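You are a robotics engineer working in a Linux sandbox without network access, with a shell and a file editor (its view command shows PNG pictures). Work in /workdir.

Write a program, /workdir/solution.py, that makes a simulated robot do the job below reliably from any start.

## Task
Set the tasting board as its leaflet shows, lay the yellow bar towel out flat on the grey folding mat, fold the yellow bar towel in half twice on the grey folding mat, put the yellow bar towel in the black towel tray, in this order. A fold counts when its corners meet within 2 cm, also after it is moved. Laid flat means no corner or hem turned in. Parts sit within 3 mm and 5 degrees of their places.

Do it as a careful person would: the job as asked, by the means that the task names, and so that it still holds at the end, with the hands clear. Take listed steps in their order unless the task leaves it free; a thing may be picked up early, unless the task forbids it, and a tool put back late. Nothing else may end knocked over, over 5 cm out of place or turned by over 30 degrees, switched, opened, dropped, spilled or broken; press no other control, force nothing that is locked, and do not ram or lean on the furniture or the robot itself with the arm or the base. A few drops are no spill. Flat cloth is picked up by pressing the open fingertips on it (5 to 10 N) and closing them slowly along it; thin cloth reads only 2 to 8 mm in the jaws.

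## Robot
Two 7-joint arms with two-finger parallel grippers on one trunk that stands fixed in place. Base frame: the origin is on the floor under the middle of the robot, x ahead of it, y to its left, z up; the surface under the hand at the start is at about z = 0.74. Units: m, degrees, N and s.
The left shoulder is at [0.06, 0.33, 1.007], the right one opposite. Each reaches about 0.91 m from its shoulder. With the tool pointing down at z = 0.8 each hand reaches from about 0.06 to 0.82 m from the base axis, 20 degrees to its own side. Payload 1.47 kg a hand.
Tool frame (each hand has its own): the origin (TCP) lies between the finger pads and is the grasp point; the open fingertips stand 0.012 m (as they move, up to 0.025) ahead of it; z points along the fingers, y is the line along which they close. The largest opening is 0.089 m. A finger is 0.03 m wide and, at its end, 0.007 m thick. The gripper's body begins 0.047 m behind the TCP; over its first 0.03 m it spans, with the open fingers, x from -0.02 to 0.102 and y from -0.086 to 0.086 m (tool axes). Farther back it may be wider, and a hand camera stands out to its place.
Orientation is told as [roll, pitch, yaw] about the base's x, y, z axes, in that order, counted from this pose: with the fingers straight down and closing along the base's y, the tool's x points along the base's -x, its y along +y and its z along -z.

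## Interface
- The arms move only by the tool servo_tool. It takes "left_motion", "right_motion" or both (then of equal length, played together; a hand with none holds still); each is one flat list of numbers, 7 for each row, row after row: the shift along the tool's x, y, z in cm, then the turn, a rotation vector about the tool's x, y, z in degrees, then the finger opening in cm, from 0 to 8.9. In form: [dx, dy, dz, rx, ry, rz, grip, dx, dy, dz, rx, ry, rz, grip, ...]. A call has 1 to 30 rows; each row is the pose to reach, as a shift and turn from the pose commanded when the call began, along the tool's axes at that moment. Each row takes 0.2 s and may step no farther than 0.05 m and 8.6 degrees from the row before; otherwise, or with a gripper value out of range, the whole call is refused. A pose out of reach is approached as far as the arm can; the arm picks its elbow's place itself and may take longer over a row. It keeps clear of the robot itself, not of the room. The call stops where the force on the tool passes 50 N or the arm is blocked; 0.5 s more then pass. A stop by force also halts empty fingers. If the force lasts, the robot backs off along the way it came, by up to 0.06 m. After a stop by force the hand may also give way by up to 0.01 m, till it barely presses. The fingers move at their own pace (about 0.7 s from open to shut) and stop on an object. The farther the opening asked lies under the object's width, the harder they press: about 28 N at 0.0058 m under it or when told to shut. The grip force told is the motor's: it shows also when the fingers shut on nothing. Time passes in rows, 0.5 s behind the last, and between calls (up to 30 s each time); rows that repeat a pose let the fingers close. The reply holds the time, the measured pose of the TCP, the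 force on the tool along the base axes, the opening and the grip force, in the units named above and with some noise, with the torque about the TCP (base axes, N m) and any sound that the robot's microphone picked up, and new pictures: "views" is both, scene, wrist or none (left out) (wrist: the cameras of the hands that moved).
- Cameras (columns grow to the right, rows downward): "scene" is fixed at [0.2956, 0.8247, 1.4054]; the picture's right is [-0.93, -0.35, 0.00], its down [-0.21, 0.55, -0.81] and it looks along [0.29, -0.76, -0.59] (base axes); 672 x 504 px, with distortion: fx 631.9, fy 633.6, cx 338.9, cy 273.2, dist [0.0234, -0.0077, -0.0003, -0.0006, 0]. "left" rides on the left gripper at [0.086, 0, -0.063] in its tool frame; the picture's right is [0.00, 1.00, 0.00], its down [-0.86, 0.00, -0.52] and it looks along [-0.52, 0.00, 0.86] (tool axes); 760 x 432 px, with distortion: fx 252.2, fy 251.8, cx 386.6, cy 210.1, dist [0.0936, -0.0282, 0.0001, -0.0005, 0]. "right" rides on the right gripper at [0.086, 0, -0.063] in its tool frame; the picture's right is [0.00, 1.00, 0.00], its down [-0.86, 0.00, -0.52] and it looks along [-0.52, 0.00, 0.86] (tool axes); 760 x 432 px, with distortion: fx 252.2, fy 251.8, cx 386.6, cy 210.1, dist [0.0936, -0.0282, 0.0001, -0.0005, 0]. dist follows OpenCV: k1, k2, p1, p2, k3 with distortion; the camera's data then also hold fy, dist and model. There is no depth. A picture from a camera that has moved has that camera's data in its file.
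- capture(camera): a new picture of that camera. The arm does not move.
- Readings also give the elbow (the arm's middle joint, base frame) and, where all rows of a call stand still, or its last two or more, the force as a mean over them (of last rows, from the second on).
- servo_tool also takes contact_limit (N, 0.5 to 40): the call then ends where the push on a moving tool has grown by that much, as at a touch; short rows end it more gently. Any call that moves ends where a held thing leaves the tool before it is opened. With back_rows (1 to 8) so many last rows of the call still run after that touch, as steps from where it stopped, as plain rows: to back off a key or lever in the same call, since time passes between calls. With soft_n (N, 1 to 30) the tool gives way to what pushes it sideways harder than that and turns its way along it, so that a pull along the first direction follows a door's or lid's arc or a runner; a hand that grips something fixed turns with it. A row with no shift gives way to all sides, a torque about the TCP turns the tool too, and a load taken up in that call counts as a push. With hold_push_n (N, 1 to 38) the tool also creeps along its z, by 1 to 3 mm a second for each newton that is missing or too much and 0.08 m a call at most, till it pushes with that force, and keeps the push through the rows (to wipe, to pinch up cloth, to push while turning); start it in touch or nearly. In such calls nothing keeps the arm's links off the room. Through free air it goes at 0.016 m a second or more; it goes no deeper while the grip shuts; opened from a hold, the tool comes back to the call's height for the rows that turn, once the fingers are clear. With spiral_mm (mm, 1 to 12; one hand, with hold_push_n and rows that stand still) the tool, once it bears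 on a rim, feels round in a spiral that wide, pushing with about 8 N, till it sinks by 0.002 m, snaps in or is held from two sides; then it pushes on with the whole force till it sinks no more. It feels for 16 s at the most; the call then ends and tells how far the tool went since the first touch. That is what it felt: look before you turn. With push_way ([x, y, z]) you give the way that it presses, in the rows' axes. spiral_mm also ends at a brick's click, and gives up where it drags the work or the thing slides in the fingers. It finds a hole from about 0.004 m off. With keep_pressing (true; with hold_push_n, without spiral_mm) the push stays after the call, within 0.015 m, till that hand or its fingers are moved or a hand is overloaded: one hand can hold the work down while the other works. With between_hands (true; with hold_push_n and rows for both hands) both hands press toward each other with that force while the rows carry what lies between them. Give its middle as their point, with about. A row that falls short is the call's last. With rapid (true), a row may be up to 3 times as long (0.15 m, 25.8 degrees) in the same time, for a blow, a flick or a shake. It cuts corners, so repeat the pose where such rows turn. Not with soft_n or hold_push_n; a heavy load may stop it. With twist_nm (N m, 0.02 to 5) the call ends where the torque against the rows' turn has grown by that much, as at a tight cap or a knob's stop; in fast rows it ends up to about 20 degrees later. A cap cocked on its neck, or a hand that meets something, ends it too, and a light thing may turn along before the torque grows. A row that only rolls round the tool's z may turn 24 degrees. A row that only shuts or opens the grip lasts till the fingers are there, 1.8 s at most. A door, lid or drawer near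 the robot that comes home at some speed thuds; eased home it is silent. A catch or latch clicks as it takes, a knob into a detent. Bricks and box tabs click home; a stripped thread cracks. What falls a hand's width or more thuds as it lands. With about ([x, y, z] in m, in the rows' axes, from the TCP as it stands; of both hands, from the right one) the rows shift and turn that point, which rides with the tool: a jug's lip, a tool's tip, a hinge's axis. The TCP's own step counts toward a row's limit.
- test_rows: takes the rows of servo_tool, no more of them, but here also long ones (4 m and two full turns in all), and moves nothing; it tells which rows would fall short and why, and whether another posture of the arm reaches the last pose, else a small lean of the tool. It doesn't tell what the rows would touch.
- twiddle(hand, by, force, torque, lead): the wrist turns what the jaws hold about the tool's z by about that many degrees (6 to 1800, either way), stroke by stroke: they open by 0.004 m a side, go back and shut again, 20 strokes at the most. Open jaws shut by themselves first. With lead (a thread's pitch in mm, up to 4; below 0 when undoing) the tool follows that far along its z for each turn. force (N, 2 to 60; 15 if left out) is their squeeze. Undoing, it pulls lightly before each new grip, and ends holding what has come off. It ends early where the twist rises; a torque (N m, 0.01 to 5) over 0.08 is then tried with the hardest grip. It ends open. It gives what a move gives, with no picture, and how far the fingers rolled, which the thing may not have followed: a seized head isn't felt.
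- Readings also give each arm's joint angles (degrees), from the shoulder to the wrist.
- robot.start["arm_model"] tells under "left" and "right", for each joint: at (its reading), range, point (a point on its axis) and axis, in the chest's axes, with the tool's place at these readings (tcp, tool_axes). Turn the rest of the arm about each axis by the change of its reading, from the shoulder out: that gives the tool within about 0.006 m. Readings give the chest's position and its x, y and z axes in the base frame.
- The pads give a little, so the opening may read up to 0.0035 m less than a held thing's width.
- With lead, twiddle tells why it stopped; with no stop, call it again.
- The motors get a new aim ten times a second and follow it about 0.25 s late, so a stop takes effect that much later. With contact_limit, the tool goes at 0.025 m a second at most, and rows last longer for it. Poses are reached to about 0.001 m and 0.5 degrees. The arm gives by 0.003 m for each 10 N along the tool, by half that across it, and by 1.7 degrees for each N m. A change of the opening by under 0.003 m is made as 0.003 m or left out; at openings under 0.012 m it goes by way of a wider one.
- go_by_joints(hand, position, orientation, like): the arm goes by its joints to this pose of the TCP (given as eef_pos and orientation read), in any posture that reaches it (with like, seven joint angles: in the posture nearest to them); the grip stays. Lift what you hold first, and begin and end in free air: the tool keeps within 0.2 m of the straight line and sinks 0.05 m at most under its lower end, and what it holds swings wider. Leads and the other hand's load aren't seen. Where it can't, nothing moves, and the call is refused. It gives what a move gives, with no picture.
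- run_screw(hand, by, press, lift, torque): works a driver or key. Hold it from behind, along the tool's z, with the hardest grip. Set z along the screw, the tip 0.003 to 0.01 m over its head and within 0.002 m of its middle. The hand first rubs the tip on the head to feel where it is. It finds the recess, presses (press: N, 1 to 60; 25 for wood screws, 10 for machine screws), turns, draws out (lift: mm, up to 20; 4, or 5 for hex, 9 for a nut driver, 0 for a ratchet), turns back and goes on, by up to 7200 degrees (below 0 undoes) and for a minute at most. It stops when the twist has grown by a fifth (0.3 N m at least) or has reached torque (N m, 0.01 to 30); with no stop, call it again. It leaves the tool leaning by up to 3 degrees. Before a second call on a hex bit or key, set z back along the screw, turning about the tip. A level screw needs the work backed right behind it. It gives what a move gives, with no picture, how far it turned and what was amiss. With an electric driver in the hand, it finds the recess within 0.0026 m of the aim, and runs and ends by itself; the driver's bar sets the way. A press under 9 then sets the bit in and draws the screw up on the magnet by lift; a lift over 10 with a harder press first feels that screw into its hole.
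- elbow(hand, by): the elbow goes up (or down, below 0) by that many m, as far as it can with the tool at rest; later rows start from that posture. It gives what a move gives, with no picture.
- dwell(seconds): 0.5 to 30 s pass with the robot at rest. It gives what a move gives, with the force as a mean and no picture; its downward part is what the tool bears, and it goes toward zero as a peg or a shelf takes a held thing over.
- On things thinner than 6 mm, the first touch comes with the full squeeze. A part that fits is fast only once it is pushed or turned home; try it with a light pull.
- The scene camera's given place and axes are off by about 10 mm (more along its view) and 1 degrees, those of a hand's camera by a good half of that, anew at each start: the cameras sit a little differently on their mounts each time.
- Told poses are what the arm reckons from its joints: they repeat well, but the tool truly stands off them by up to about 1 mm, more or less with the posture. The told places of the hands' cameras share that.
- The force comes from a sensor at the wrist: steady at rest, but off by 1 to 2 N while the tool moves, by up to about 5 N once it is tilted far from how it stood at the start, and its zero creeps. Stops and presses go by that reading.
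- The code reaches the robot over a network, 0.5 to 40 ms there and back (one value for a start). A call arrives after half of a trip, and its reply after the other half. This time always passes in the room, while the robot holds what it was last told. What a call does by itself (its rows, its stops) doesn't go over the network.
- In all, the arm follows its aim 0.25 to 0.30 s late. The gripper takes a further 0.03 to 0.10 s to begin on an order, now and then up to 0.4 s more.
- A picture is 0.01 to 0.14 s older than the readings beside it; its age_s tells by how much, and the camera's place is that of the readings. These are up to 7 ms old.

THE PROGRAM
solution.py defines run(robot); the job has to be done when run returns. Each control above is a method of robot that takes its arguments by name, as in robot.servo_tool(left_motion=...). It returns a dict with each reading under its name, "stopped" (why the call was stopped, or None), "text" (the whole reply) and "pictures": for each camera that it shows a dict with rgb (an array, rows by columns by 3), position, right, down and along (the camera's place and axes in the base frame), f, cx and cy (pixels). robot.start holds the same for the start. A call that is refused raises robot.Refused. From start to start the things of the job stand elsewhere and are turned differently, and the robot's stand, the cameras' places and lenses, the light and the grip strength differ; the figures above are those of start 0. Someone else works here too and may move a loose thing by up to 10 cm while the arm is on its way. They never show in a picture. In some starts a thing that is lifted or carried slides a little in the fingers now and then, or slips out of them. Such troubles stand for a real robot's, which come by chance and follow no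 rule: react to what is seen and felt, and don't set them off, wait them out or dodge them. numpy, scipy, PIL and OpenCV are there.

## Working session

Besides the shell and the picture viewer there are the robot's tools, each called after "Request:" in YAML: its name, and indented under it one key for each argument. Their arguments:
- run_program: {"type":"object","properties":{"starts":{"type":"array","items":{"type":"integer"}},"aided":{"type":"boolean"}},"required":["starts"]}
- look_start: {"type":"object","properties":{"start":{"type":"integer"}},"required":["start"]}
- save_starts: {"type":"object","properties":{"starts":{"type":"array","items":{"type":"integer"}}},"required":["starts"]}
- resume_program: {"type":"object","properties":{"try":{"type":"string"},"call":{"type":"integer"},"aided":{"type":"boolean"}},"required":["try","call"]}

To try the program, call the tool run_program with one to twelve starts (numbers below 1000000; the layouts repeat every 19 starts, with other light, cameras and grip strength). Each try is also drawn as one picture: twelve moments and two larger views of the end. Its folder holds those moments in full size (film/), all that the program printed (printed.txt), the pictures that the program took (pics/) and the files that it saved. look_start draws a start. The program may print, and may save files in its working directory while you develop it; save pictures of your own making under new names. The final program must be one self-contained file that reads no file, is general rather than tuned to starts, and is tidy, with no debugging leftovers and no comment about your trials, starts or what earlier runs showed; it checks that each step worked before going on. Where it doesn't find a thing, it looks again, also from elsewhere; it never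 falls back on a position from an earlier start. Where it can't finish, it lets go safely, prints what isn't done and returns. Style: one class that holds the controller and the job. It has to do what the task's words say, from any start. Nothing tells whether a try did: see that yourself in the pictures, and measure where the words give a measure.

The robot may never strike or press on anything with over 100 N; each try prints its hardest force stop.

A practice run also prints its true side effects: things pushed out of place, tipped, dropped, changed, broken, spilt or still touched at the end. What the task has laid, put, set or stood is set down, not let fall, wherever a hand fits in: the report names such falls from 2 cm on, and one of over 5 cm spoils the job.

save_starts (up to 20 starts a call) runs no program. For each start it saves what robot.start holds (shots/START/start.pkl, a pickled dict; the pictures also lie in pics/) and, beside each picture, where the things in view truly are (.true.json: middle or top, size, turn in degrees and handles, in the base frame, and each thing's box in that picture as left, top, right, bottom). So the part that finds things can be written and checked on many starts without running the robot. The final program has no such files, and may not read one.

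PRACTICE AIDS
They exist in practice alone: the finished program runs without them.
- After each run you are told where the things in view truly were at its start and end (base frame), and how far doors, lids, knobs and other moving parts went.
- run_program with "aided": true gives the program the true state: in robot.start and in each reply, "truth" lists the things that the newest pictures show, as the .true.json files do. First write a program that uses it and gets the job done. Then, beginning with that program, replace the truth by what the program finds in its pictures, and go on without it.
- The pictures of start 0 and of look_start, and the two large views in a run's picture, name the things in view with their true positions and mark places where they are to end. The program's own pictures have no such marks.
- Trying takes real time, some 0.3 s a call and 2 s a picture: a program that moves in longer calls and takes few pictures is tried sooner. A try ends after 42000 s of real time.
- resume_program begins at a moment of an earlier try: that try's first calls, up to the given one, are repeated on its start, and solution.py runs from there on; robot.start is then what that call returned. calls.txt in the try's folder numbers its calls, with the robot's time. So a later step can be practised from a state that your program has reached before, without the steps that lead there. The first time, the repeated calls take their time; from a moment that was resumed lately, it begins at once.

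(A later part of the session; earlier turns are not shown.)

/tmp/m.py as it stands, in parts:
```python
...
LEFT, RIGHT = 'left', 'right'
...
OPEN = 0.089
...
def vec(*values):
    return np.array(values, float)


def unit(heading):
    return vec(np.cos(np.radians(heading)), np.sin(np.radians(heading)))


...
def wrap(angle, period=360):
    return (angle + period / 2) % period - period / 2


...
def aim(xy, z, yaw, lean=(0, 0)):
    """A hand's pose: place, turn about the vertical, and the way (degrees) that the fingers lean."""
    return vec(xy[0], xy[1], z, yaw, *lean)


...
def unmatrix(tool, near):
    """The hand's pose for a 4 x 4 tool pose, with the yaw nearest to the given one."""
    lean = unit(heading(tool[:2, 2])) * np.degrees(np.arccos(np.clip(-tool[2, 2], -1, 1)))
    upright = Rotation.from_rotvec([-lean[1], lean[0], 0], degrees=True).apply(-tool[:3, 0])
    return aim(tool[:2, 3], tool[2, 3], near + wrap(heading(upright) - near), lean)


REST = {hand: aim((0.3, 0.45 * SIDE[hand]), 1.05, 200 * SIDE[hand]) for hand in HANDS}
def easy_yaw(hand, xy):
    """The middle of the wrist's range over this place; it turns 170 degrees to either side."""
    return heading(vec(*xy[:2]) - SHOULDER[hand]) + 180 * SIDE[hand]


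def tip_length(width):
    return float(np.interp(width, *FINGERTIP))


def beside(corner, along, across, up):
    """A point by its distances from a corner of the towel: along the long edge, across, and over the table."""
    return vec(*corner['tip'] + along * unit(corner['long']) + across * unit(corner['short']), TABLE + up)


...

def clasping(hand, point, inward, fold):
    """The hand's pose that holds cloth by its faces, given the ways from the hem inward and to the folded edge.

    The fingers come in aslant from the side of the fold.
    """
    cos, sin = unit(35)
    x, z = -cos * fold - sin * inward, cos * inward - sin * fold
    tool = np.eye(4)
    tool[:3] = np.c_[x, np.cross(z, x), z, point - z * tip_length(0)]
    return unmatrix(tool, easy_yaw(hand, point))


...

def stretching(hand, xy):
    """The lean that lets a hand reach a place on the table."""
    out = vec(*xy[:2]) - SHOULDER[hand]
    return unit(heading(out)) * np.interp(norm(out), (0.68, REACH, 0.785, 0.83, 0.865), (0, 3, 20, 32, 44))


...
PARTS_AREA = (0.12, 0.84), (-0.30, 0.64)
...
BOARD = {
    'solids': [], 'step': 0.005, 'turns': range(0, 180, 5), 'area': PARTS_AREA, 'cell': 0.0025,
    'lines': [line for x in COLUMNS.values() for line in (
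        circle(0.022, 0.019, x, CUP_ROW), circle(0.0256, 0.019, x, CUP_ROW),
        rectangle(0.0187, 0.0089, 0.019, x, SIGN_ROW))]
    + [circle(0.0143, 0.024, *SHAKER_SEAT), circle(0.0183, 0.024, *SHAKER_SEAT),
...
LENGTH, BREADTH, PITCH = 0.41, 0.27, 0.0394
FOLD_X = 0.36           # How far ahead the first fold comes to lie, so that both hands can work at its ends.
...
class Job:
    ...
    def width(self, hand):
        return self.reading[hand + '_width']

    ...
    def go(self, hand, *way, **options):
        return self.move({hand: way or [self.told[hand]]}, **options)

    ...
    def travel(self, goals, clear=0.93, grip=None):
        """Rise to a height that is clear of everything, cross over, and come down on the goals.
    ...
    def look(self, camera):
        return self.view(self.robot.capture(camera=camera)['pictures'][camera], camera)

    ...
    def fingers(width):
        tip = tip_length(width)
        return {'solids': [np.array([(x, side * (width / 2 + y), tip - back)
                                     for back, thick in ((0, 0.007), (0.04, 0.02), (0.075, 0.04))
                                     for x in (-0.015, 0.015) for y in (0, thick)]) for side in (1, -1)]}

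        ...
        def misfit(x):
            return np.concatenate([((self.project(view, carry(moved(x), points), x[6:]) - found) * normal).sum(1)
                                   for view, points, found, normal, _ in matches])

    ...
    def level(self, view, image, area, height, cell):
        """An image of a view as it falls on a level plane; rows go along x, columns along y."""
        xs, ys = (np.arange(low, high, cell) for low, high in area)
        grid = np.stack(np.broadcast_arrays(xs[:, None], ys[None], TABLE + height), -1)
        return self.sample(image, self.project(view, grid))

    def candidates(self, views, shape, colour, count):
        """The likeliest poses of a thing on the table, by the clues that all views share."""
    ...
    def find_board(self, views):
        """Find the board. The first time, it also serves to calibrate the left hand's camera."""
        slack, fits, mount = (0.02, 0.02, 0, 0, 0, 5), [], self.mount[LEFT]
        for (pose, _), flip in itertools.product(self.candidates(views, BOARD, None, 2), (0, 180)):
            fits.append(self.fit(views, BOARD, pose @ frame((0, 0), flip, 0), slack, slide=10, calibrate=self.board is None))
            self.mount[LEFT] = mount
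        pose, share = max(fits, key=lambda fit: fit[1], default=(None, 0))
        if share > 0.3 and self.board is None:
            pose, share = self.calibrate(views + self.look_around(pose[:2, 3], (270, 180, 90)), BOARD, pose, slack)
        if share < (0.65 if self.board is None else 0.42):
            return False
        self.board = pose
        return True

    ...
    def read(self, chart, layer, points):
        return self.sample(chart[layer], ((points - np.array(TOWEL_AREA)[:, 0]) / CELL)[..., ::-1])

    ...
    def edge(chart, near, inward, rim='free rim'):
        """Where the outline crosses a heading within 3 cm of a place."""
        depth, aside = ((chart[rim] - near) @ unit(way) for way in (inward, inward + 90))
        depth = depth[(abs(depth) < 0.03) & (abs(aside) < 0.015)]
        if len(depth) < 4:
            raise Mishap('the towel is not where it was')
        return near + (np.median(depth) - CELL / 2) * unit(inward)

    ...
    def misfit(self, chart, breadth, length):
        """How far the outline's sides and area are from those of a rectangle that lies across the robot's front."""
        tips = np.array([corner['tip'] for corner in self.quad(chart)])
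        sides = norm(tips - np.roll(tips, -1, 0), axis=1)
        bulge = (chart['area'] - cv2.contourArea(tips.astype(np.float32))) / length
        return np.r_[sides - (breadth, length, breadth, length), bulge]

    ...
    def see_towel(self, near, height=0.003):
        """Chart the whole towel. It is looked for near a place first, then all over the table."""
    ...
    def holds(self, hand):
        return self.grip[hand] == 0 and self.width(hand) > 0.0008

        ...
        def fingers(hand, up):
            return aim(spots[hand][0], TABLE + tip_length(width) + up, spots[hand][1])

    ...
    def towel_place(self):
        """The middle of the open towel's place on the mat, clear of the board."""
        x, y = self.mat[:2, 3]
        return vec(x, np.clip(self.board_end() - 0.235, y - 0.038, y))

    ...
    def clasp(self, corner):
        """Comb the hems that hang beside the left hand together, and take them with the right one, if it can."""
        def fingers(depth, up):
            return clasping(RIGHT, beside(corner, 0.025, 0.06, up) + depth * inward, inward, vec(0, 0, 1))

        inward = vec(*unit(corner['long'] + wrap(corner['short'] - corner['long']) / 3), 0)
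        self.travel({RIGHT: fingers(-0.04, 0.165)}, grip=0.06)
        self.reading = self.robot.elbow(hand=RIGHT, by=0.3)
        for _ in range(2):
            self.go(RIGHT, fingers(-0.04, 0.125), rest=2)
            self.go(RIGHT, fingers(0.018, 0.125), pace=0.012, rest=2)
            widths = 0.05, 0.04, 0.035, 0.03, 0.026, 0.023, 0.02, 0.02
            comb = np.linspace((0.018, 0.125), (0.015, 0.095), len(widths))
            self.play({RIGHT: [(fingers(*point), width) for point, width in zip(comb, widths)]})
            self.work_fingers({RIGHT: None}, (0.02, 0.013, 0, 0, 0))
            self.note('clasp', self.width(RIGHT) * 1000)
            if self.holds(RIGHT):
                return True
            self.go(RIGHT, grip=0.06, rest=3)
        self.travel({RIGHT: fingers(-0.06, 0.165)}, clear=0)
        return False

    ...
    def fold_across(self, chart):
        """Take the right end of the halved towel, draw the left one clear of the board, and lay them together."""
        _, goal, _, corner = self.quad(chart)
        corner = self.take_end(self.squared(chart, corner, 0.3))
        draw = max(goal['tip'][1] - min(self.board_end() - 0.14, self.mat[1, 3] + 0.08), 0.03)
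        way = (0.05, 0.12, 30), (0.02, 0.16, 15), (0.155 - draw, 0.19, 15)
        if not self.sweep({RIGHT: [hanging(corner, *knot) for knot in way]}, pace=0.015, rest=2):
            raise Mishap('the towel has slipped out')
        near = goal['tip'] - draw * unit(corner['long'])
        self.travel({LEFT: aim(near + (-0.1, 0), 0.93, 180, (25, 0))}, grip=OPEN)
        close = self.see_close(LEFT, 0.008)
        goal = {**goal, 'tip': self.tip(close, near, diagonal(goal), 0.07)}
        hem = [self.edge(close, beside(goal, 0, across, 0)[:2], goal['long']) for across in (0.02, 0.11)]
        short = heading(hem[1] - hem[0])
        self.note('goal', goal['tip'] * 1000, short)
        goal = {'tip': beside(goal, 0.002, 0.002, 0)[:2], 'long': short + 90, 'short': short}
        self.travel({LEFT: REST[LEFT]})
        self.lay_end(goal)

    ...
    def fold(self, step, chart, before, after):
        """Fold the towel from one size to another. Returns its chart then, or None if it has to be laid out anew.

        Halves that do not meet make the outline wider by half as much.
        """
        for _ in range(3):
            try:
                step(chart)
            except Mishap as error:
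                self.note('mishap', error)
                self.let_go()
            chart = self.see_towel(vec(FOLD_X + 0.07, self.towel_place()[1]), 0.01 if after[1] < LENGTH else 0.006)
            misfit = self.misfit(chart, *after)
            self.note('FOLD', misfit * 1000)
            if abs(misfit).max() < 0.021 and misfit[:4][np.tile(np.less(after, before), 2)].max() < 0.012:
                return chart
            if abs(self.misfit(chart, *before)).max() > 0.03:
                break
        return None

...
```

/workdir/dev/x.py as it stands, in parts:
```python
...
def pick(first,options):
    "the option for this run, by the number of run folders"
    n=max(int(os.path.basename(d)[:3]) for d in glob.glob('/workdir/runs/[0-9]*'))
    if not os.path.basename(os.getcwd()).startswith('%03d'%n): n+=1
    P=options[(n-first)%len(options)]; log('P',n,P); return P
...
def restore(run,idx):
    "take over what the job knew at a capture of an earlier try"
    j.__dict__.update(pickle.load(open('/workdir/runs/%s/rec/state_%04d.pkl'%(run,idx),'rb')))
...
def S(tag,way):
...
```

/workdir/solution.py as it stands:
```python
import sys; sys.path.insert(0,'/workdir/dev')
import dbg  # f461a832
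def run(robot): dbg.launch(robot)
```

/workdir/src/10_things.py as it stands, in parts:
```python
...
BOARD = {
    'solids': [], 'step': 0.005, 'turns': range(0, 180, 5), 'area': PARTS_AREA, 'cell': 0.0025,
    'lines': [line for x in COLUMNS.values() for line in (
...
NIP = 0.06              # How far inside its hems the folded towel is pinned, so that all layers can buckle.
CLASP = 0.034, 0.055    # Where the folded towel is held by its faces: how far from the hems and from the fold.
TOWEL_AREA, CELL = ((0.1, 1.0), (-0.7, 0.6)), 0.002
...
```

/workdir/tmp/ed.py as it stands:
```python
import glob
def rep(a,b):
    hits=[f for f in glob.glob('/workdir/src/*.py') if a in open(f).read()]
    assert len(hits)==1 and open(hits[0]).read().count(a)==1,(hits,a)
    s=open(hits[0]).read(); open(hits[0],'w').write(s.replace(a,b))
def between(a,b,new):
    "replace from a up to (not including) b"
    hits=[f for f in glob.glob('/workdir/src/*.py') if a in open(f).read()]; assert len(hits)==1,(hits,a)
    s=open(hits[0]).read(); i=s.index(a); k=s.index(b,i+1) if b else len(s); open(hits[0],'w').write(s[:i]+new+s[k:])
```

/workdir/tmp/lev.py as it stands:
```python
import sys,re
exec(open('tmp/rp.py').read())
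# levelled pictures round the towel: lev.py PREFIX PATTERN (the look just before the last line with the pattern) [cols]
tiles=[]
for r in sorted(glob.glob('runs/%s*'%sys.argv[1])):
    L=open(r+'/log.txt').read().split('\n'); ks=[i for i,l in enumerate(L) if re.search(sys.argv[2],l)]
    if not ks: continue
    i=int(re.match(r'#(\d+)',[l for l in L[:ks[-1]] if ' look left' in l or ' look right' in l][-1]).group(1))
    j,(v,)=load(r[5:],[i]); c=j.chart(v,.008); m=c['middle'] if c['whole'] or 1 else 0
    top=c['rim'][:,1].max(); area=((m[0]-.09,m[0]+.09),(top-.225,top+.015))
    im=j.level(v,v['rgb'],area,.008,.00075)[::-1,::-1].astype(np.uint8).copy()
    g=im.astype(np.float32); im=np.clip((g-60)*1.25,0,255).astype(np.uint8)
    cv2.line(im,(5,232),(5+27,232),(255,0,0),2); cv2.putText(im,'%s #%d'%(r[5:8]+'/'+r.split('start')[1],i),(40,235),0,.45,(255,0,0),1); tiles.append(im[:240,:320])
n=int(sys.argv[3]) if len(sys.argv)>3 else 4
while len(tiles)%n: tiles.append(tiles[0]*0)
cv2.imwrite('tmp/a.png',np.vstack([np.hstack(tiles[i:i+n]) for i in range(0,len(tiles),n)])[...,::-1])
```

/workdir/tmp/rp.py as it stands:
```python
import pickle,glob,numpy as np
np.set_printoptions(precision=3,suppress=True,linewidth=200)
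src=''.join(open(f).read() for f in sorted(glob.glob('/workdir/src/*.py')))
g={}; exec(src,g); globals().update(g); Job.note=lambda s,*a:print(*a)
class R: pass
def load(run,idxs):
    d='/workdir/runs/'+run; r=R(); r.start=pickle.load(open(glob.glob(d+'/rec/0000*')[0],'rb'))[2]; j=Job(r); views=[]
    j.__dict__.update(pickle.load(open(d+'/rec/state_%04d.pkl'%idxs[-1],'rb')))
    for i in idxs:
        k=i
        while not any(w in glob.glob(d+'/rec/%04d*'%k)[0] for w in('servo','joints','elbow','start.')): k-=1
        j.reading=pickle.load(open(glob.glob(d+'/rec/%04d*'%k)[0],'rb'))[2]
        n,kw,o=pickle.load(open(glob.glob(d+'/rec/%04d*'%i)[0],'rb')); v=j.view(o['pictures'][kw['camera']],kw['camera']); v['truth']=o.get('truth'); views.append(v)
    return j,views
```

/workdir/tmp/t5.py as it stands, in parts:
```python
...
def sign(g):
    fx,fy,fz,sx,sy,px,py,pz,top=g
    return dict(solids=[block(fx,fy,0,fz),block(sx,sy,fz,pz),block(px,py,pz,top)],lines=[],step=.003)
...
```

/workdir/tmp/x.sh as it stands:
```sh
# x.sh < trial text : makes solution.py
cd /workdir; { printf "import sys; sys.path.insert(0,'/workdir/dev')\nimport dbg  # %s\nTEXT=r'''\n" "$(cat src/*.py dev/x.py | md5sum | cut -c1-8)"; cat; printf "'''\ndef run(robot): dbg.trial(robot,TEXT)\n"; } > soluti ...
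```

View /workdir/tmp/a.png

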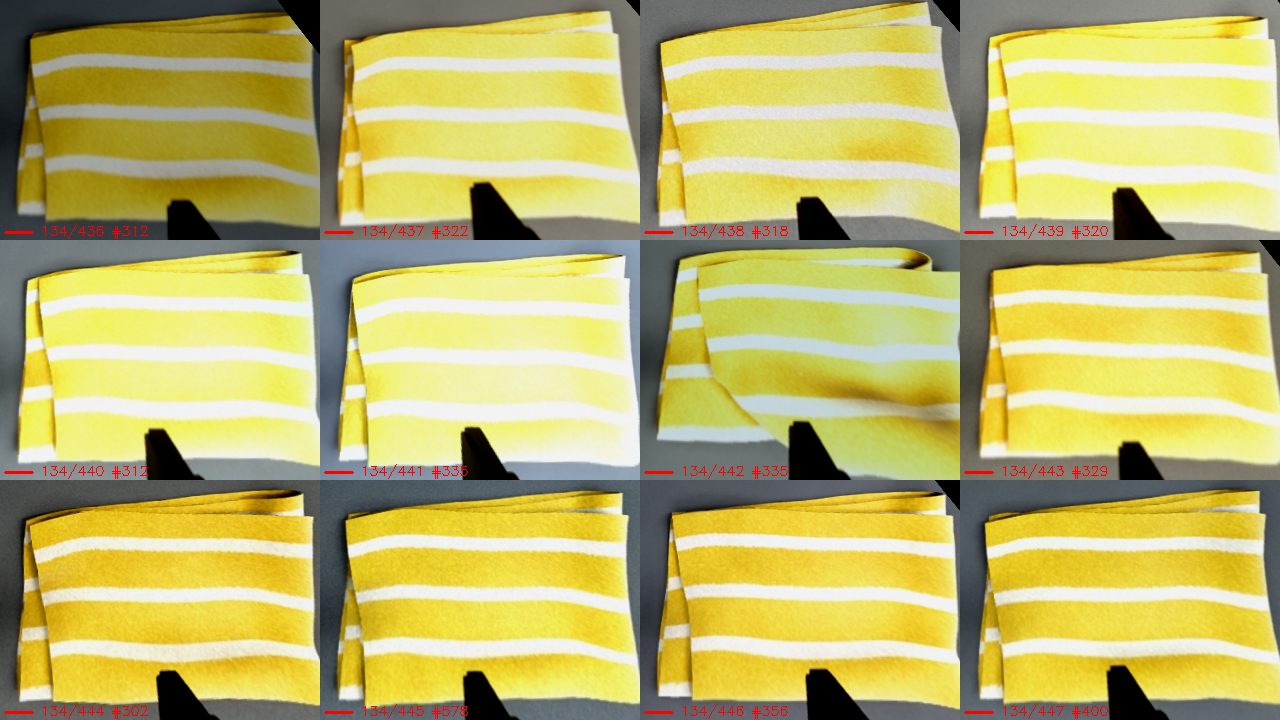

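```bash
cd /workdir/tmp && python - <<'E'
from ed import *
between('def clasping(','def stretching(','''def clasping(point, inward, fold, slant):
    """The right hand's pose that holds cloth by its faces, given the ways from the hem inward and to the folded edge.

    The fingers come in from the side of the fold, at a slant of so many degrees.
    """
    cos, sin = unit(slant)
    x, z = -cos * fold - sin * inward, cos * inward - sin * fold
    tool = np.eye(4)
    tool[:3] = np.c_[x, np.cross(z, x), z, point - z * tip_length(0)]
    return unmatrix(tool, easy_yaw(RIGHT, point))


def hanging(corner, along, up, swing):
    """The right hand's pose that holds the hems over the place of an open corner, swung by some degrees toward the cloth."""
    cos, sin = unit(swing)
    square = corner['short'] + 90 * np.sign(wrap(corner['long'] - corner['short']))
    return clasping(beside(corner, along, CLASP[1], up), vec(*sin * unit(square), -cos), vec(*unit(corner['short']), 0),
                    SLANT)


''')
rep("CLASP = 0.034, 0.055 ","SLANT = 25\nCLASP = 0.024, 0.062 ")
rep("clasping(RIGHT, beside(corner, 0.025, 0.06, up) + depth * inward, inward, vec(0, 0, 1))","clasping(beside(corner, 0.025, 0.06, up) + depth * inward, inward, vec(0, 0, 1), 35)")
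rep("'long': short + 90, 'short': short}","'long': corner['long'] + 180, 'short': short}")
rep("""            if self.holds(RIGHT):
                return True
            self.go(RIGHT, grip=0.06, rest=3)""","""            if self.width(RIGHT) > 0.002:
                return True
            self.go(RIGHT, grip=0.06, rest=3)""")
rep("""            if abs(misfit).max() < 0.021 and misfit[:4][np.tile(np.less(after, before), 2)].max() < 0.012:
""","""            halved = np.r_[np.tile(np.less(after, before), 2), True]
            if misfit.min() > -0.013 and (misfit < np.where(halved, 0.012, 0.021)).all():
""")
rep("""        for (pose, _), flip in itertools.product(self.candidates(views, BOARD, None, 2), (0, 180)):
""","""        poses = [pose for pose, _ in self.candidates(views, BOARD, None, 4)] + [self.board] * (self.board is not None)
        for pose, flip in itertools.product(poses, (0, 180)):
""")
rep("'step': 0.005, 'turns': range(0, 180, 5), 'area': PARTS_AREA,","'step': 0.005, 'turns': range(0, 180, 5), 'area': ((0.26, 0.84), PARTS_AREA[1]),")
E
cd ..; python tmp/lint.py; cat tmp/lint.py | head; cat runs/134_start440/calls.txt | sed -n '274,279p'
sh tmp/x.sh <<'E'
restore('134_start440',276)
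SLANT,CLASP=pick(135,[(25,(.024,.062)),(18,(.017,.065))])
chart=j.see_towel(vec(FOLD_X + 0.07, j.towel_place()[1]),.006)
chart=j.fold(j.fold_across,chart,(BREADTH/2,LENGTH),(BREADTH/2,LENGTH/2)); S('folded',90)
j.travel({**REST,LEFT:aim(chart['middle']+(0,.03),.86,180)},grip=OPEN); j.look(LEFT); log('LEV')
E
```

```text
"undefined globals and unknown self.methods in /tmp/m.py"
import ast,builtins,symtable,sys,re
f=sys.argv[1] if len(sys.argv)>1 else '/tmp/m.py'
src=open(f).read(); g={}; exec(src,g)
def walk(t):
    for s in t.get_symbols():
        if s.is_global() and s.is_referenced() and s.get_name() not in g and not hasattr(builtins,s.get_name()) and not s.is_assigned(): print('UNDEFINED',s.get_name(),'in',t.get_name())
    for c in t.get_children(): walk(c)
walk(symtable.symtable(src,'m','exec'))
attrs={n.attr for n in ast.walk(ast.parse(src)) if isinstance(n,ast.Attribute) and isinstance(n.ctx,ast.Store)}
274 484.2 s servo_tool
275 488.9 s servo_tool
276 489.0 s capture
277 495.2 s servo_tool
278 496.7 s go_by_joints
279 496.8 s capture
```

Request:
resume_program:
  try: "134_start440"
  call: 276
  aided: true

```text
start 440: the program ran to its end; ended at 571 s after 33 calls; force stops 0; side effects: none; picture: runs/135_start440/film.png
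truly, at the start (base frame, m): tasting board middle [0.471, 0.235, 0.752], turned -89.0 degrees; orange tasting cup middle [0.348, 0.096, 0.766], turned -114.0 degrees; orange name sign middle [0.29, 0.218, 0.78], turned -66.0 degrees; green tasting cup middle [0.356, 0.356, 0.766], turned -153.0 degrees; green name sign middle [0.263, 0.101, 0.78], turned -81.0 degrees; purple tasting cup middle [0.363, 0.274, 0.766], turned 71.0 degrees; purple name sign middle [0.356, 0.208, 0.78], turned -173.0 degrees; cocoa shaker middle [0.347, 0.162, 0.769], turned -97.0 degrees; yellow bar towel middle [0.669, -0.117, 0.744], its own corners [[0.645, 0.074, 0.741], [0.698, -0.072, 0.743], [0.678, -0.202, 0.743], [0.635, 0.007, 0.742]], 43% lying open; grey folding mat top [0.42, -0.2, 0.74], turned 90.0 degrees; black towel tray inside top [0.67, 0.255, 0.744], turned 90.0 degrees; black towel tray middle [0.67, 0.255, 0.752], turned -90.0 degrees
truly, at the end (base frame, m): tasting board middle [0.471, 0.235, 0.752], turned -89.0 degrees; orange tasting cup middle [0.45, 0.324, 0.778], turned -162.0 degrees; orange name sign middle [0.504, 0.324, 0.789], turned -88.0 degrees; green tasting cup middle [0.451, 0.258, 0.778], turned 159.0 degrees; green name sign middle [0.507, 0.259, 0.789], turned -88.0 degrees; purple tasting cup middle [0.454, 0.192, 0.778], turned -8.0 degrees; purple name sign middle [0.509, 0.193, 0.789], turned 91.0 degrees; cocoa shaker middle [0.501, 0.13, 0.781], turned -156.0 degrees; yellow bar towel middle [0.426, -0.189, 0.747], its own corners [[0.478, -0.085, 0.744], [0.481, -0.089, 0.745], [0.488, -0.094, 0.744], [0.488, -0.096, 0.741]], 26% lying open; grey folding mat top [0.42, -0.2, 0.74], turned 90.0 degrees; black towel tray inside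 top [0.67, 0.255, 0.744], turned 90.0 degrees
EXC TypeError("'NoneType' object is not subscriptable")
```

Request:
resume_program:
  try: "134_start440"
  call: 276
  aided: true

```text
start 440: the program ran to its end; ended at 571 s after 33 calls; force stops 0; side effects: none; picture: runs/136_start440/film.png
truly, at the start (base frame, m): tasting board middle [0.471, 0.235, 0.752], turned -89.0 degrees; orange tasting cup middle [0.348, 0.096, 0.766], turned -114.0 degrees; orange name sign middle [0.29, 0.218, 0.78], turned -66.0 degrees; green tasting cup middle [0.356, 0.356, 0.766], turned -153.0 degrees; green name sign middle [0.263, 0.101, 0.78], turned -81.0 degrees; purple tasting cup middle [0.363, 0.274, 0.766], turned 71.0 degrees; purple name sign middle [0.356, 0.208, 0.78], turned -173.0 degrees; cocoa shaker middle [0.347, 0.162, 0.769], turned -97.0 degrees; yellow bar towel middle [0.669, -0.117, 0.744], its own corners [[0.645, 0.074, 0.741], [0.698, -0.072, 0.743], [0.678, -0.202, 0.743], [0.635, 0.007, 0.742]], 43% lying open; grey folding mat top [0.42, -0.2, 0.74], turned 90.0 degrees; black towel tray inside top [0.67, 0.255, 0.744], turned 90.0 degrees; black towel tray middle [0.67, 0.255, 0.752], turned -90.0 degrees
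truly, at the end (base frame, m): tasting board middle [0.471, 0.235, 0.752], turned -89.0 degrees; orange tasting cup middle [0.45, 0.324, 0.778], turned -162.0 degrees; orange name sign middle [0.504, 0.324, 0.789], turned -88.0 degrees; green tasting cup middle [0.451, 0.258, 0.778], turned 159.0 degrees; green name sign middle [0.507, 0.259, 0.789], turned -88.0 degrees; purple tasting cup middle [0.454, 0.192, 0.778], turned -8.0 degrees; purple name sign middle [0.509, 0.193, 0.789], turned 91.0 degrees; cocoa shaker middle [0.501, 0.13, 0.781], turned -156.0 degrees; yellow bar towel middle [0.416, -0.185, 0.747], its own corners [[0.474, -0.083, 0.757], [0.468, -0.095, 0.744], [0.483, -0.097, 0.746], [0.484, -0.1, 0.741]], 27% lying open; grey folding mat top [0.42, -0.2, 0.74], turned 90.0 degrees; black towel tray inside top [0.67, 0.255, 0.744], turned 90.0 degrees
EXC TypeError("'NoneType' object is not subscriptable")
```

```bash
cd /workdir && grep -h "^P\|FOLD\| S \|clasp\|mishap\|Error" runs/13[56]_*/log.txt | cut -c1-140; python tmp/lev.py '13[56]' LEV 2
```

```text
P 135 (25, (0.024, 0.062))
  t525 clasp 2.7
  t571 FOLD [ -5.905 -11.504   5.828  -8.898  13.246]
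#33 S folded [484 -91 743] al [ 6  2 -3 -5] lat [ 6  3 -4 -4] z [4 5 4 1] max 15 w 88.8 88.8 F [-0.6  0.7  0.7] tray [0, 0]
TypeError: 'NoneType' object is not subscriptable
P 136 (18, (0.017, 0.065))
  t524 clasp 2.7
  t570 FOLD [-1.505 -0.72   2.678 -2.999 12.093]
#33 S folded [477 -94 747] al [11 -1 -3 -6] lat [ 3  9 -6 -7] z [17  4  6  1] max 25 w 88.8 88.8 F [-0.8  0.6  0.6] tray [0, 0]
TypeError: 'NoneType' object is not subscriptableTraceback (most recent call last):
  File "/workdir/tmp/lev.py", line 16, in <module>
    cv2.imwrite('tmp/a.png',np.vstack([np.hstack(tiles[i:i+n]) for i in range(0,len(tiles),n)])[...,::-1])
                            ~~~~~~~~~^^^^^^^^^^^^^^^^^^^^^^^^^^^^^^^^^^^^^^^^^^^^^^^^^^^^^^^^^^
    return _nx.concatenate(arrs, 0, dtype=dtype, casting=casting)
           ~~~~~~~~~~~~~~~^^^^^^^^^^^^^^^^^^^^^^^^^^^^^^^^^^^^^^^
ValueError: need at least one array to concatenate
```

View /workdir/tmp/a.png

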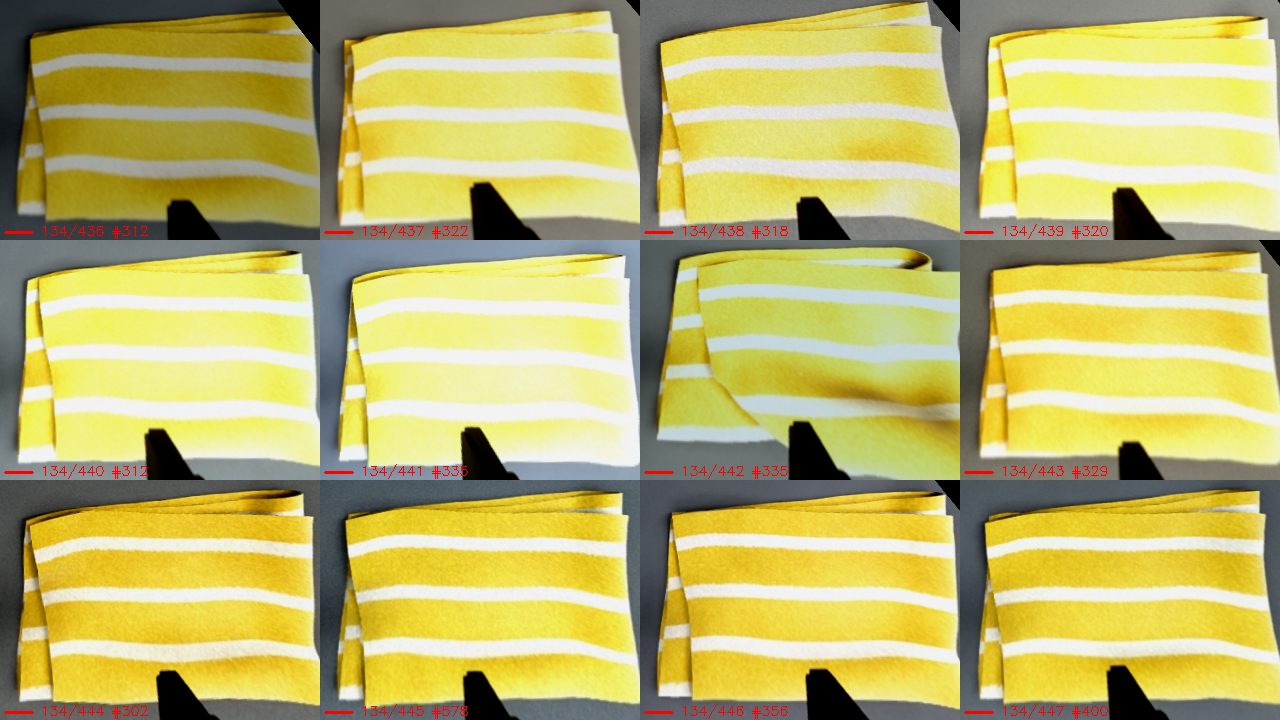

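```bash
cd /workdir && python tmp/lev.py '13[56]' FOLD 2 && python -c "
import cv2; im=cv2.imread('tmp/a.png'); cv2.imwrite('tmp/a.png',cv2.resize(im,None,fx=1.6,fy=1.6))"; grep -h "goal" runs/13[56]_*/log.txt runs/134_start440/log.txt
```

```text
  t544 goal [487.083 -99.058] 174.888
  t544 goal [482.814 -99.322] 173.634
  t543 goal [489.481 -96.155] 176.161
```

View /workdir/tmp/a.png

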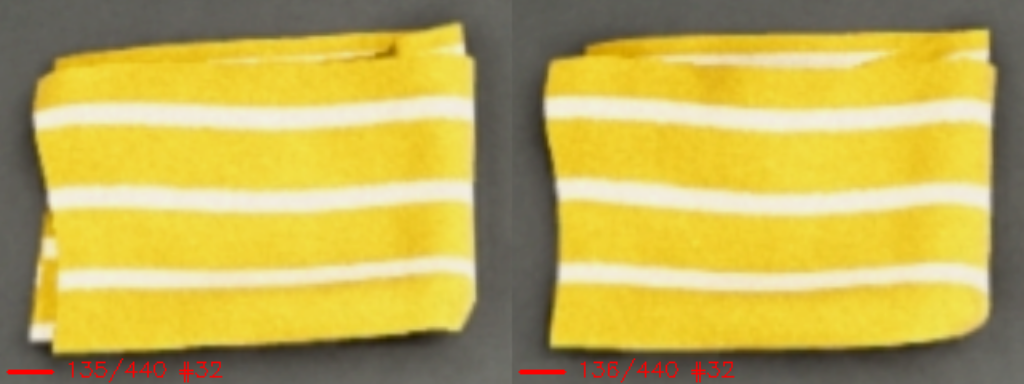

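```bash
cd /workdir && sh tmp/x.sh <<'E'
restore('134_start440',276)
SLANT,CLASP=pick(137,[(18,(.023,.053)),(13,(.02,.053))])
chart=j.see_towel(vec(FOLD_X + 0.07, j.towel_place()[1]),.006)
j.fold(j.fold_across,chart,(BREADTH/2,LENGTH),(BREADTH/2,LENGTH/2)); S('folded',90)
E
```

```text
(no output)
```

Request:
resume_program:
  try: "134_start440"
  call: 276
  aided: true

```text
start 440: the program ran to its end; ended at 571 s after 33 calls; force stops 0; side effects: none; picture: runs/137_start440/film.png
truly, at the start (base frame, m): tasting board middle [0.471, 0.235, 0.752], turned -89.0 degrees; orange tasting cup middle [0.348, 0.096, 0.766], turned -114.0 degrees; orange name sign middle [0.29, 0.218, 0.78], turned -66.0 degrees; green tasting cup middle [0.356, 0.356, 0.766], turned -153.0 degrees; green name sign middle [0.263, 0.101, 0.78], turned -81.0 degrees; purple tasting cup middle [0.363, 0.274, 0.766], turned 71.0 degrees; purple name sign middle [0.356, 0.208, 0.78], turned -173.0 degrees; cocoa shaker middle [0.347, 0.162, 0.769], turned -97.0 degrees; yellow bar towel middle [0.669, -0.117, 0.744], its own corners [[0.645, 0.074, 0.741], [0.698, -0.072, 0.743], [0.678, -0.202, 0.743], [0.635, 0.007, 0.742]], 43% lying open; grey folding mat top [0.42, -0.2, 0.74], turned 90.0 degrees; black towel tray inside top [0.67, 0.255, 0.744], turned 90.0 degrees; black towel tray middle [0.67, 0.255, 0.752], turned -90.0 degrees
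truly, at the end (base frame, m): tasting board middle [0.471, 0.235, 0.752], turned -89.0 degrees; orange tasting cup middle [0.45, 0.324, 0.778], turned -162.0 degrees; orange name sign middle [0.504, 0.324, 0.789], turned -88.0 degrees; green tasting cup middle [0.451, 0.258, 0.778], turned 159.0 degrees; green name sign middle [0.507, 0.259, 0.789], turned -88.0 degrees; purple tasting cup middle [0.454, 0.192, 0.778], turned -8.0 degrees; purple name sign middle [0.509, 0.193, 0.789], turned 91.0 degrees; cocoa shaker middle [0.501, 0.13, 0.781], turned -156.0 degrees; yellow bar towel middle [0.422, -0.183, 0.745], its own corners [[0.488, -0.09, 0.748], [0.487, -0.092, 0.747], [0.489, -0.087, 0.746], [0.489, -0.09, 0.741]], 27% lying open; grey folding mat top [0.42, -0.2, 0.74], turned 90.0 degrees; black towel tray inside top [0.67, 0.255, 0.744], turned 90.0 degrees
```

Request:
resume_program:
  try: "134_start440"
  call: 276
  aided: true

```text
start 440: the program ran to its end; ended at 570 s after 33 calls; force stops 0; side effects: none; picture: runs/138_start440/film.png
truly, at the start (base frame, m): tasting board middle [0.471, 0.235, 0.752], turned -89.0 degrees; orange tasting cup middle [0.348, 0.096, 0.766], turned -114.0 degrees; orange name sign middle [0.29, 0.218, 0.78], turned -66.0 degrees; green tasting cup middle [0.356, 0.356, 0.766], turned -153.0 degrees; green name sign middle [0.263, 0.101, 0.78], turned -81.0 degrees; purple tasting cup middle [0.363, 0.274, 0.766], turned 71.0 degrees; purple name sign middle [0.356, 0.208, 0.78], turned -173.0 degrees; cocoa shaker middle [0.347, 0.162, 0.769], turned -97.0 degrees; yellow bar towel middle [0.669, -0.117, 0.744], its own corners [[0.645, 0.074, 0.741], [0.698, -0.072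, 0.743], [0.678, -0.202, 0.743], [0.635, 0.007, 0.742]], 43% lying open; grey folding mat top [0.42, -0.2, 0.74], turned 90.0 degrees; black towel tray inside top [0.67, 0.255, 0.744], turned 90.0 degrees; black towel tray middle [0.67, 0.255, 0.752], turned -90.0 degrees
truly, at the end (base frame, m): tasting board middle [0.471, 0.235, 0.752], turned -89.0 degrees; orange tasting cup middle [0.45, 0.324, 0.778], turned -162.0 degrees; orange name sign middle [0.504, 0.324, 0.789], turned -88.0 degrees; green tasting cup middle [0.451, 0.258, 0.778], turned 159.0 degrees; green name sign middle [0.507, 0.259, 0.789], turned -88.0 degrees; purple tasting cup middle [0.454, 0.192, 0.778], turned -8.0 degrees; purple name sign middle [0.509, 0.193, 0.789], turned 91.0 degrees; cocoa shaker middle [0.501, 0.13, 0.781], turned -156.0 degrees; yellow bar towel middle [0.415, -0.179, 0.746], its own corners [[0.483, -0.09, 0.748], [0.484, -0.097, 0.747], [0.488, -0.089, 0.747], [0.488, -0.091, 0.741]], 27% lying open; grey folding mat top [0.42, -0.2, 0.74], turned 90.0 degrees; black towel tray inside top [0.67, 0.255, 0.744], turned 90.0 degrees
```

```bash
cd /workdir && grep -h "^P\|FOLD\| S \|clasp\|mishap\|Error" runs/13[78]_*/log.txt | cut -c1-140; python tmp/lev.py '13[78]' FOLD 2 && python -c "
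import cv2; im=cv2.imread('tmp/a.png'); cv2.imwrite('tmp/a.png',cv2.resize(im,None,fx=1.4,fy=1.4))"
```

```text
P 137 (18, (0.023, 0.053))
  t525 clasp 2.7
  t571 FOLD [-2.968 -5.668  6.184  4.926  5.483]
#33 S folded [488 -90 746] al [ 0 -2  3  0] lat [ 0  1 -1 -1] z [8 7 6 1] max 7 w 88.8 88.8 F [-0.6  0.5  0.7] tray [0, 0]
P 138 (13, (0.02, 0.053))
  t524 clasp 2.7
  t570 FOLD [ -4.6   -11.777   6.168   3.749   9.399]
#33 S folded [486 -92 746] al [ 2 -5  3  1] lat [ 3  2 -2 -2] z [8 7 7 1] max 9 w 88.8 88.3 F [-0.8  0.6  0.7] tray [0, 0]
```

View /workdir/tmp/a.png

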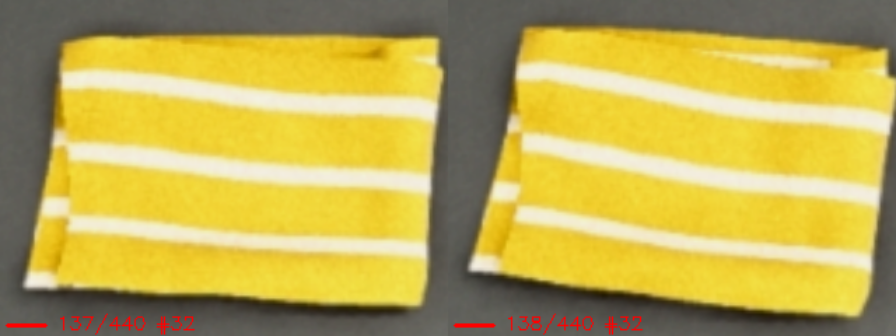

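```bash
cd /workdir && grep -h "goal" runs/13[5678]_*/log.txt; cat > tmp/lev2.py <<'E'
import sys,re
exec(open('tmp/rp.py').read())
# levelled pictures at fixed places: lev2.py x0,x1,y0,y1 cell cols run:idx,idx ...
a=[float(v) for v in sys.argv[1].split(',')]; cell=float(sys.argv[2]); n=int(sys.argv[3]); tiles=[]
for spec in sys.argv[4:]:
    r,idx=spec.split(':'); r=glob.glob('runs/%s*'%r)[0][5:]
    for i in map(int,idx.split(',')):
        j,(v,)=load(r,[i]); im=j.level(v,v['rgb'],(a[:2],a[2:]),.005,cell)[::-1,::-1].astype(np.uint8).copy()
        for x in np.arange(.2,.9,.05): 
            k=int((a[1]-x)/cell); im[k:k+1,::6]=(255,0,0) if k>0 else im[k:k+1,::6]
        for y in np.arange(-.5,.6,.05):
            k=int((a[3]-y)/cell); im[::6,k:k+1]=(255,0,0) if k>0 else im[::6,k:k+1]
        cv2.putText(im,'%s #%d'%(r[:3]+'/'+r.split('start')[1],i),(5,14),0,.45,(0,0,255),1); tiles.append(im)
while len(tiles)%n: tiles.append(tiles[0]*0)
cv2.imwrite('tmp/a.png',np.vstack([np.hstack(tiles[i:i+n]) for i in range(0,len(tiles),n)])[...,::-1])
E
grep -h " look left" runs/137_*/log.txt | cut -c1-60; grep -B1 goal runs/134_start440/log.txt | cut -c1-30
```

```text
  t544 goal [487.083 -99.058] 174.888
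  t544 goal [482.814 -99.322] 173.634
  t545 goal [484.681 -97.055] 174.9
  t544 goal [481.981 -98.155] 172.364
#5 look left [[481,-416,744],[486,-408,760],[485,-4,753],[48
#22 look left [[495,-399,945],[488,-350,937],[483,-97,753],[
#296 look left [[476,-382,958]
  t543 goal [489.481 -96.155] 
```

```bash
cd /workdir && python tmp/lev2.py .32,.54,-.34,-.05 .001 5 134_start440:296 135:22 136:22 137:22 138:22 134_start440:306 135:32 136:32 137:32 138:32
```

```text
(no output)
```

View /workdir/tmp/a.png

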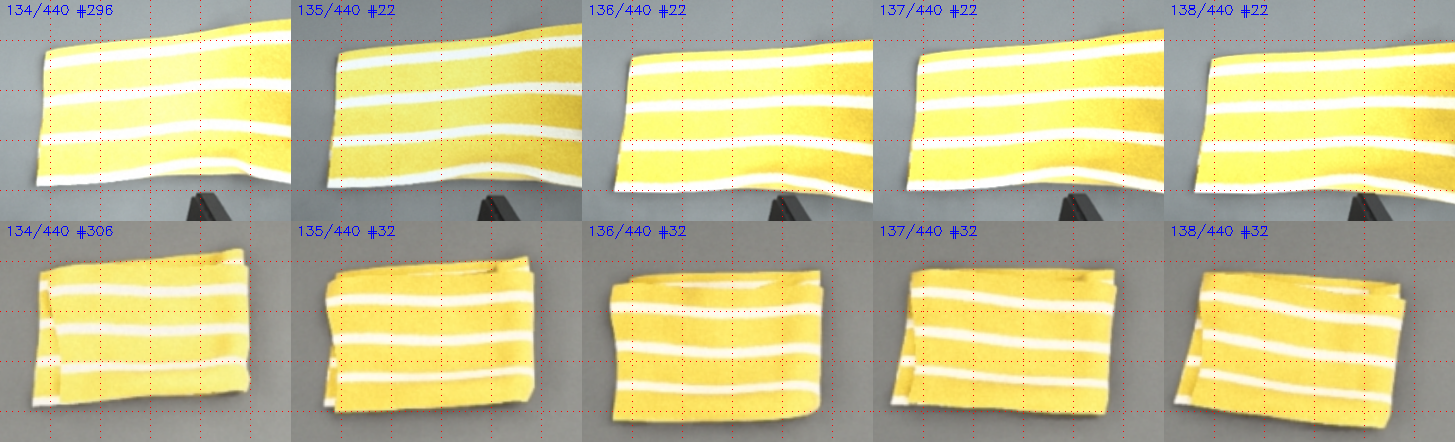

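```bash
cd /workdir/tmp && python - <<'E'
from ed import *
rep('''swung by some degrees toward the cloth."""
    cos, sin = unit(swing)
''','''swung by some degrees toward the cloth.

    As long as the cloth hangs, its middle is under the fingers.
    """
    cos, sin = unit(swing)
    across = np.interp(up, (0.04, 0.12), (CLASP[1], BREADTH / 4))
''')
rep("""clasping(beside(corner, along, CLASP[1], up), vec(*sin * unit(square), -cos), vec(*unit(corner['short']), 0),
                    SLANT)""","clasping(beside(corner, along, across, up), vec(*sin * unit(square), -cos), vec(*unit(corner['short']), 0), SLANT)")
E
cd ..; sh tmp/x.sh <<'E'
restore('134_start440',276)
SLANT,CLASP=pick(139,[(18,(.022,.058)),(22,(.024,.058))])
chart=j.see_towel(vec(FOLD_X + 0.07, j.towel_place()[1]),.006)
j.fold(j.fold_across,chart,(BREADTH/2,LENGTH),(BREADTH/2,LENGTH/2)); S('folded',90)
E
```

```text
(no output)
```

Request:
resume_program:
  try: "134_start440"
  call: 276
  aided: true

```text
start 440: the program ran to its end; ended at 571 s after 33 calls; force stops 0; side effects: none; picture: runs/139_start440/film.png
truly, at the start (base frame, m): tasting board middle [0.471, 0.235, 0.752], turned -89.0 degrees; orange tasting cup middle [0.348, 0.096, 0.766], turned -114.0 degrees; orange name sign middle [0.29, 0.218, 0.78], turned -66.0 degrees; green tasting cup middle [0.356, 0.356, 0.766], turned -153.0 degrees; green name sign middle [0.263, 0.101, 0.78], turned -81.0 degrees; purple tasting cup middle [0.363, 0.274, 0.766], turned 71.0 degrees; purple name sign middle [0.356, 0.208, 0.78], turned -173.0 degrees; cocoa shaker middle [0.347, 0.162, 0.769], turned -97.0 degrees; yellow bar towel middle [0.669, -0.117, 0.744], its own corners [[0.645, 0.074, 0.741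], [0.698, -0.072, 0.743], [0.678, -0.202, 0.743], [0.635, 0.007, 0.742]], 43% lying open; grey folding mat top [0.42, -0.2, 0.74], turned 90.0 degrees; black towel tray inside top [0.67, 0.255, 0.744], turned 90.0 degrees; black towel tray middle [0.67, 0.255, 0.752], turned -90.0 degrees
truly, at the end (base frame, m): tasting board middle [0.471, 0.235, 0.752], turned -89.0 degrees; orange tasting cup middle [0.45, 0.324, 0.778], turned -162.0 degrees; orange name sign middle [0.504, 0.324, 0.789], turned -88.0 degrees; green tasting cup middle [0.451, 0.258, 0.778], turned 159.0 degrees; green name sign middle [0.507, 0.259, 0.789], turned -88.0 degrees; purple tasting cup middle [0.454, 0.192, 0.778], turned -8.0 degrees; purple name sign middle [0.509, 0.193, 0.789], turned 91.0 degrees; cocoa shaker middle [0.501, 0.13, 0.781], turned -156.0 degrees; yellow bar towel middle [0.417, -0.188, 0.747], its own corners [[0.482, -0.099, 0.753], [0.461, -0.113, 0.744], [0.487, -0.1, 0.753], [0.487, -0.101, 0.741]], 26% lying open; grey folding mat top [0.42, -0.2, 0.74], turned 90.0 degrees; black towel tray inside top [0.67, 0.255, 0.744], turned 90.0 degrees
```

Request:
resume_program:
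  try: "134_start440"
  call: 276
  aided: true

```text
start 440: the program ran to its end; ended at 570 s after 33 calls; force stops 0; side effects: none; picture: runs/140_start440/film.png
truly, at the start (base frame, m): tasting board middle [0.471, 0.235, 0.752], turned -89.0 degrees; orange tasting cup middle [0.348, 0.096, 0.766], turned -114.0 degrees; orange name sign middle [0.29, 0.218, 0.78], turned -66.0 degrees; green tasting cup middle [0.356, 0.356, 0.766], turned -153.0 degrees; green name sign middle [0.263, 0.101, 0.78], turned -81.0 degrees; purple tasting cup middle [0.363, 0.274, 0.766], turned 71.0 degrees; purple name sign middle [0.356, 0.208, 0.78], turned -173.0 degrees; cocoa shaker middle [0.347, 0.162, 0.769], turned -97.0 degrees; yellow bar towel middle [0.669, -0.117, 0.744], its own corners [[0.645, 0.074, 0.741], [0.698, -0.072, 0.743], [0.678, -0.202, 0.743], [0.635, 0.007, 0.742]], 43% lying open; grey folding mat top [0.42, -0.2, 0.74], turned 90.0 degrees; black towel tray inside top [0.67, 0.255, 0.744], turned 90.0 degrees; black towel tray middle [0.67, 0.255, 0.752], turned -90.0 degrees
truly, at the end (base frame, m): tasting board middle [0.471, 0.235, 0.752], turned -89.0 degrees; orange tasting cup middle [0.45, 0.324, 0.778], turned -162.0 degrees; orange name sign middle [0.504, 0.324, 0.789], turned -88.0 degrees; green tasting cup middle [0.451, 0.258, 0.778], turned 159.0 degrees; green name sign middle [0.507, 0.259, 0.789], turned -88.0 degrees; purple tasting cup middle [0.454, 0.192, 0.778], turned -8.0 degrees; purple name sign middle [0.509, 0.193, 0.789], turned 91.0 degrees; cocoa shaker middle [0.501, 0.13, 0.781], turned -156.0 degrees; yellow bar towel middle [0.417, -0.184, 0.746], its own corners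 [[0.48, -0.092, 0.748], [0.482, -0.096, 0.747], [0.487, -0.089, 0.747], [0.486, -0.091, 0.741]], 26% lying open; grey folding mat top [0.42, -0.2, 0.74], turned 90.0 degrees; black towel tray inside top [0.67, 0.255, 0.744], turned 90.0 degrees
```

```bash
cd /workdir && grep -h "^P\|FOLD\| S \|goal\|mishap\|Error" runs/139_*/log.txt runs/140_*/log.txt | cut -c1-140; python tmp/lev2.py .32,.54,-.34,-.05 .0008 4 139:22,32 140:22,32
```

```text
P 139 (18, (0.022, 0.058))
  t544 goal [ 482.681 -103.055] 173.634
  t571 FOLD [ -2.563 -20.069   7.43   -0.455  12.687]
#33 S folded [ 479 -103  748] al [  4 -10   3   2] lat [-3 18 -8 -8] z [13  4 13  1] max 30 w 88.8 88.3 F [-0.6  0.6  0.8] tray [0, 0]
P 140 (22, (0.024, 0.058))
  t544 goal [483.081 -99.055] 172.364
  t569 FOLD [-4.562 -7.657  3.897  2.729 11.079]
#33 S folded [484 -92 746] al [ 0 -4  3  1] lat [ 4  2 -3 -2] z [8 7 7 1] max 9 w 88.8 88.8 F [-0.7  0.6  0.6] tray [0, 0]
```

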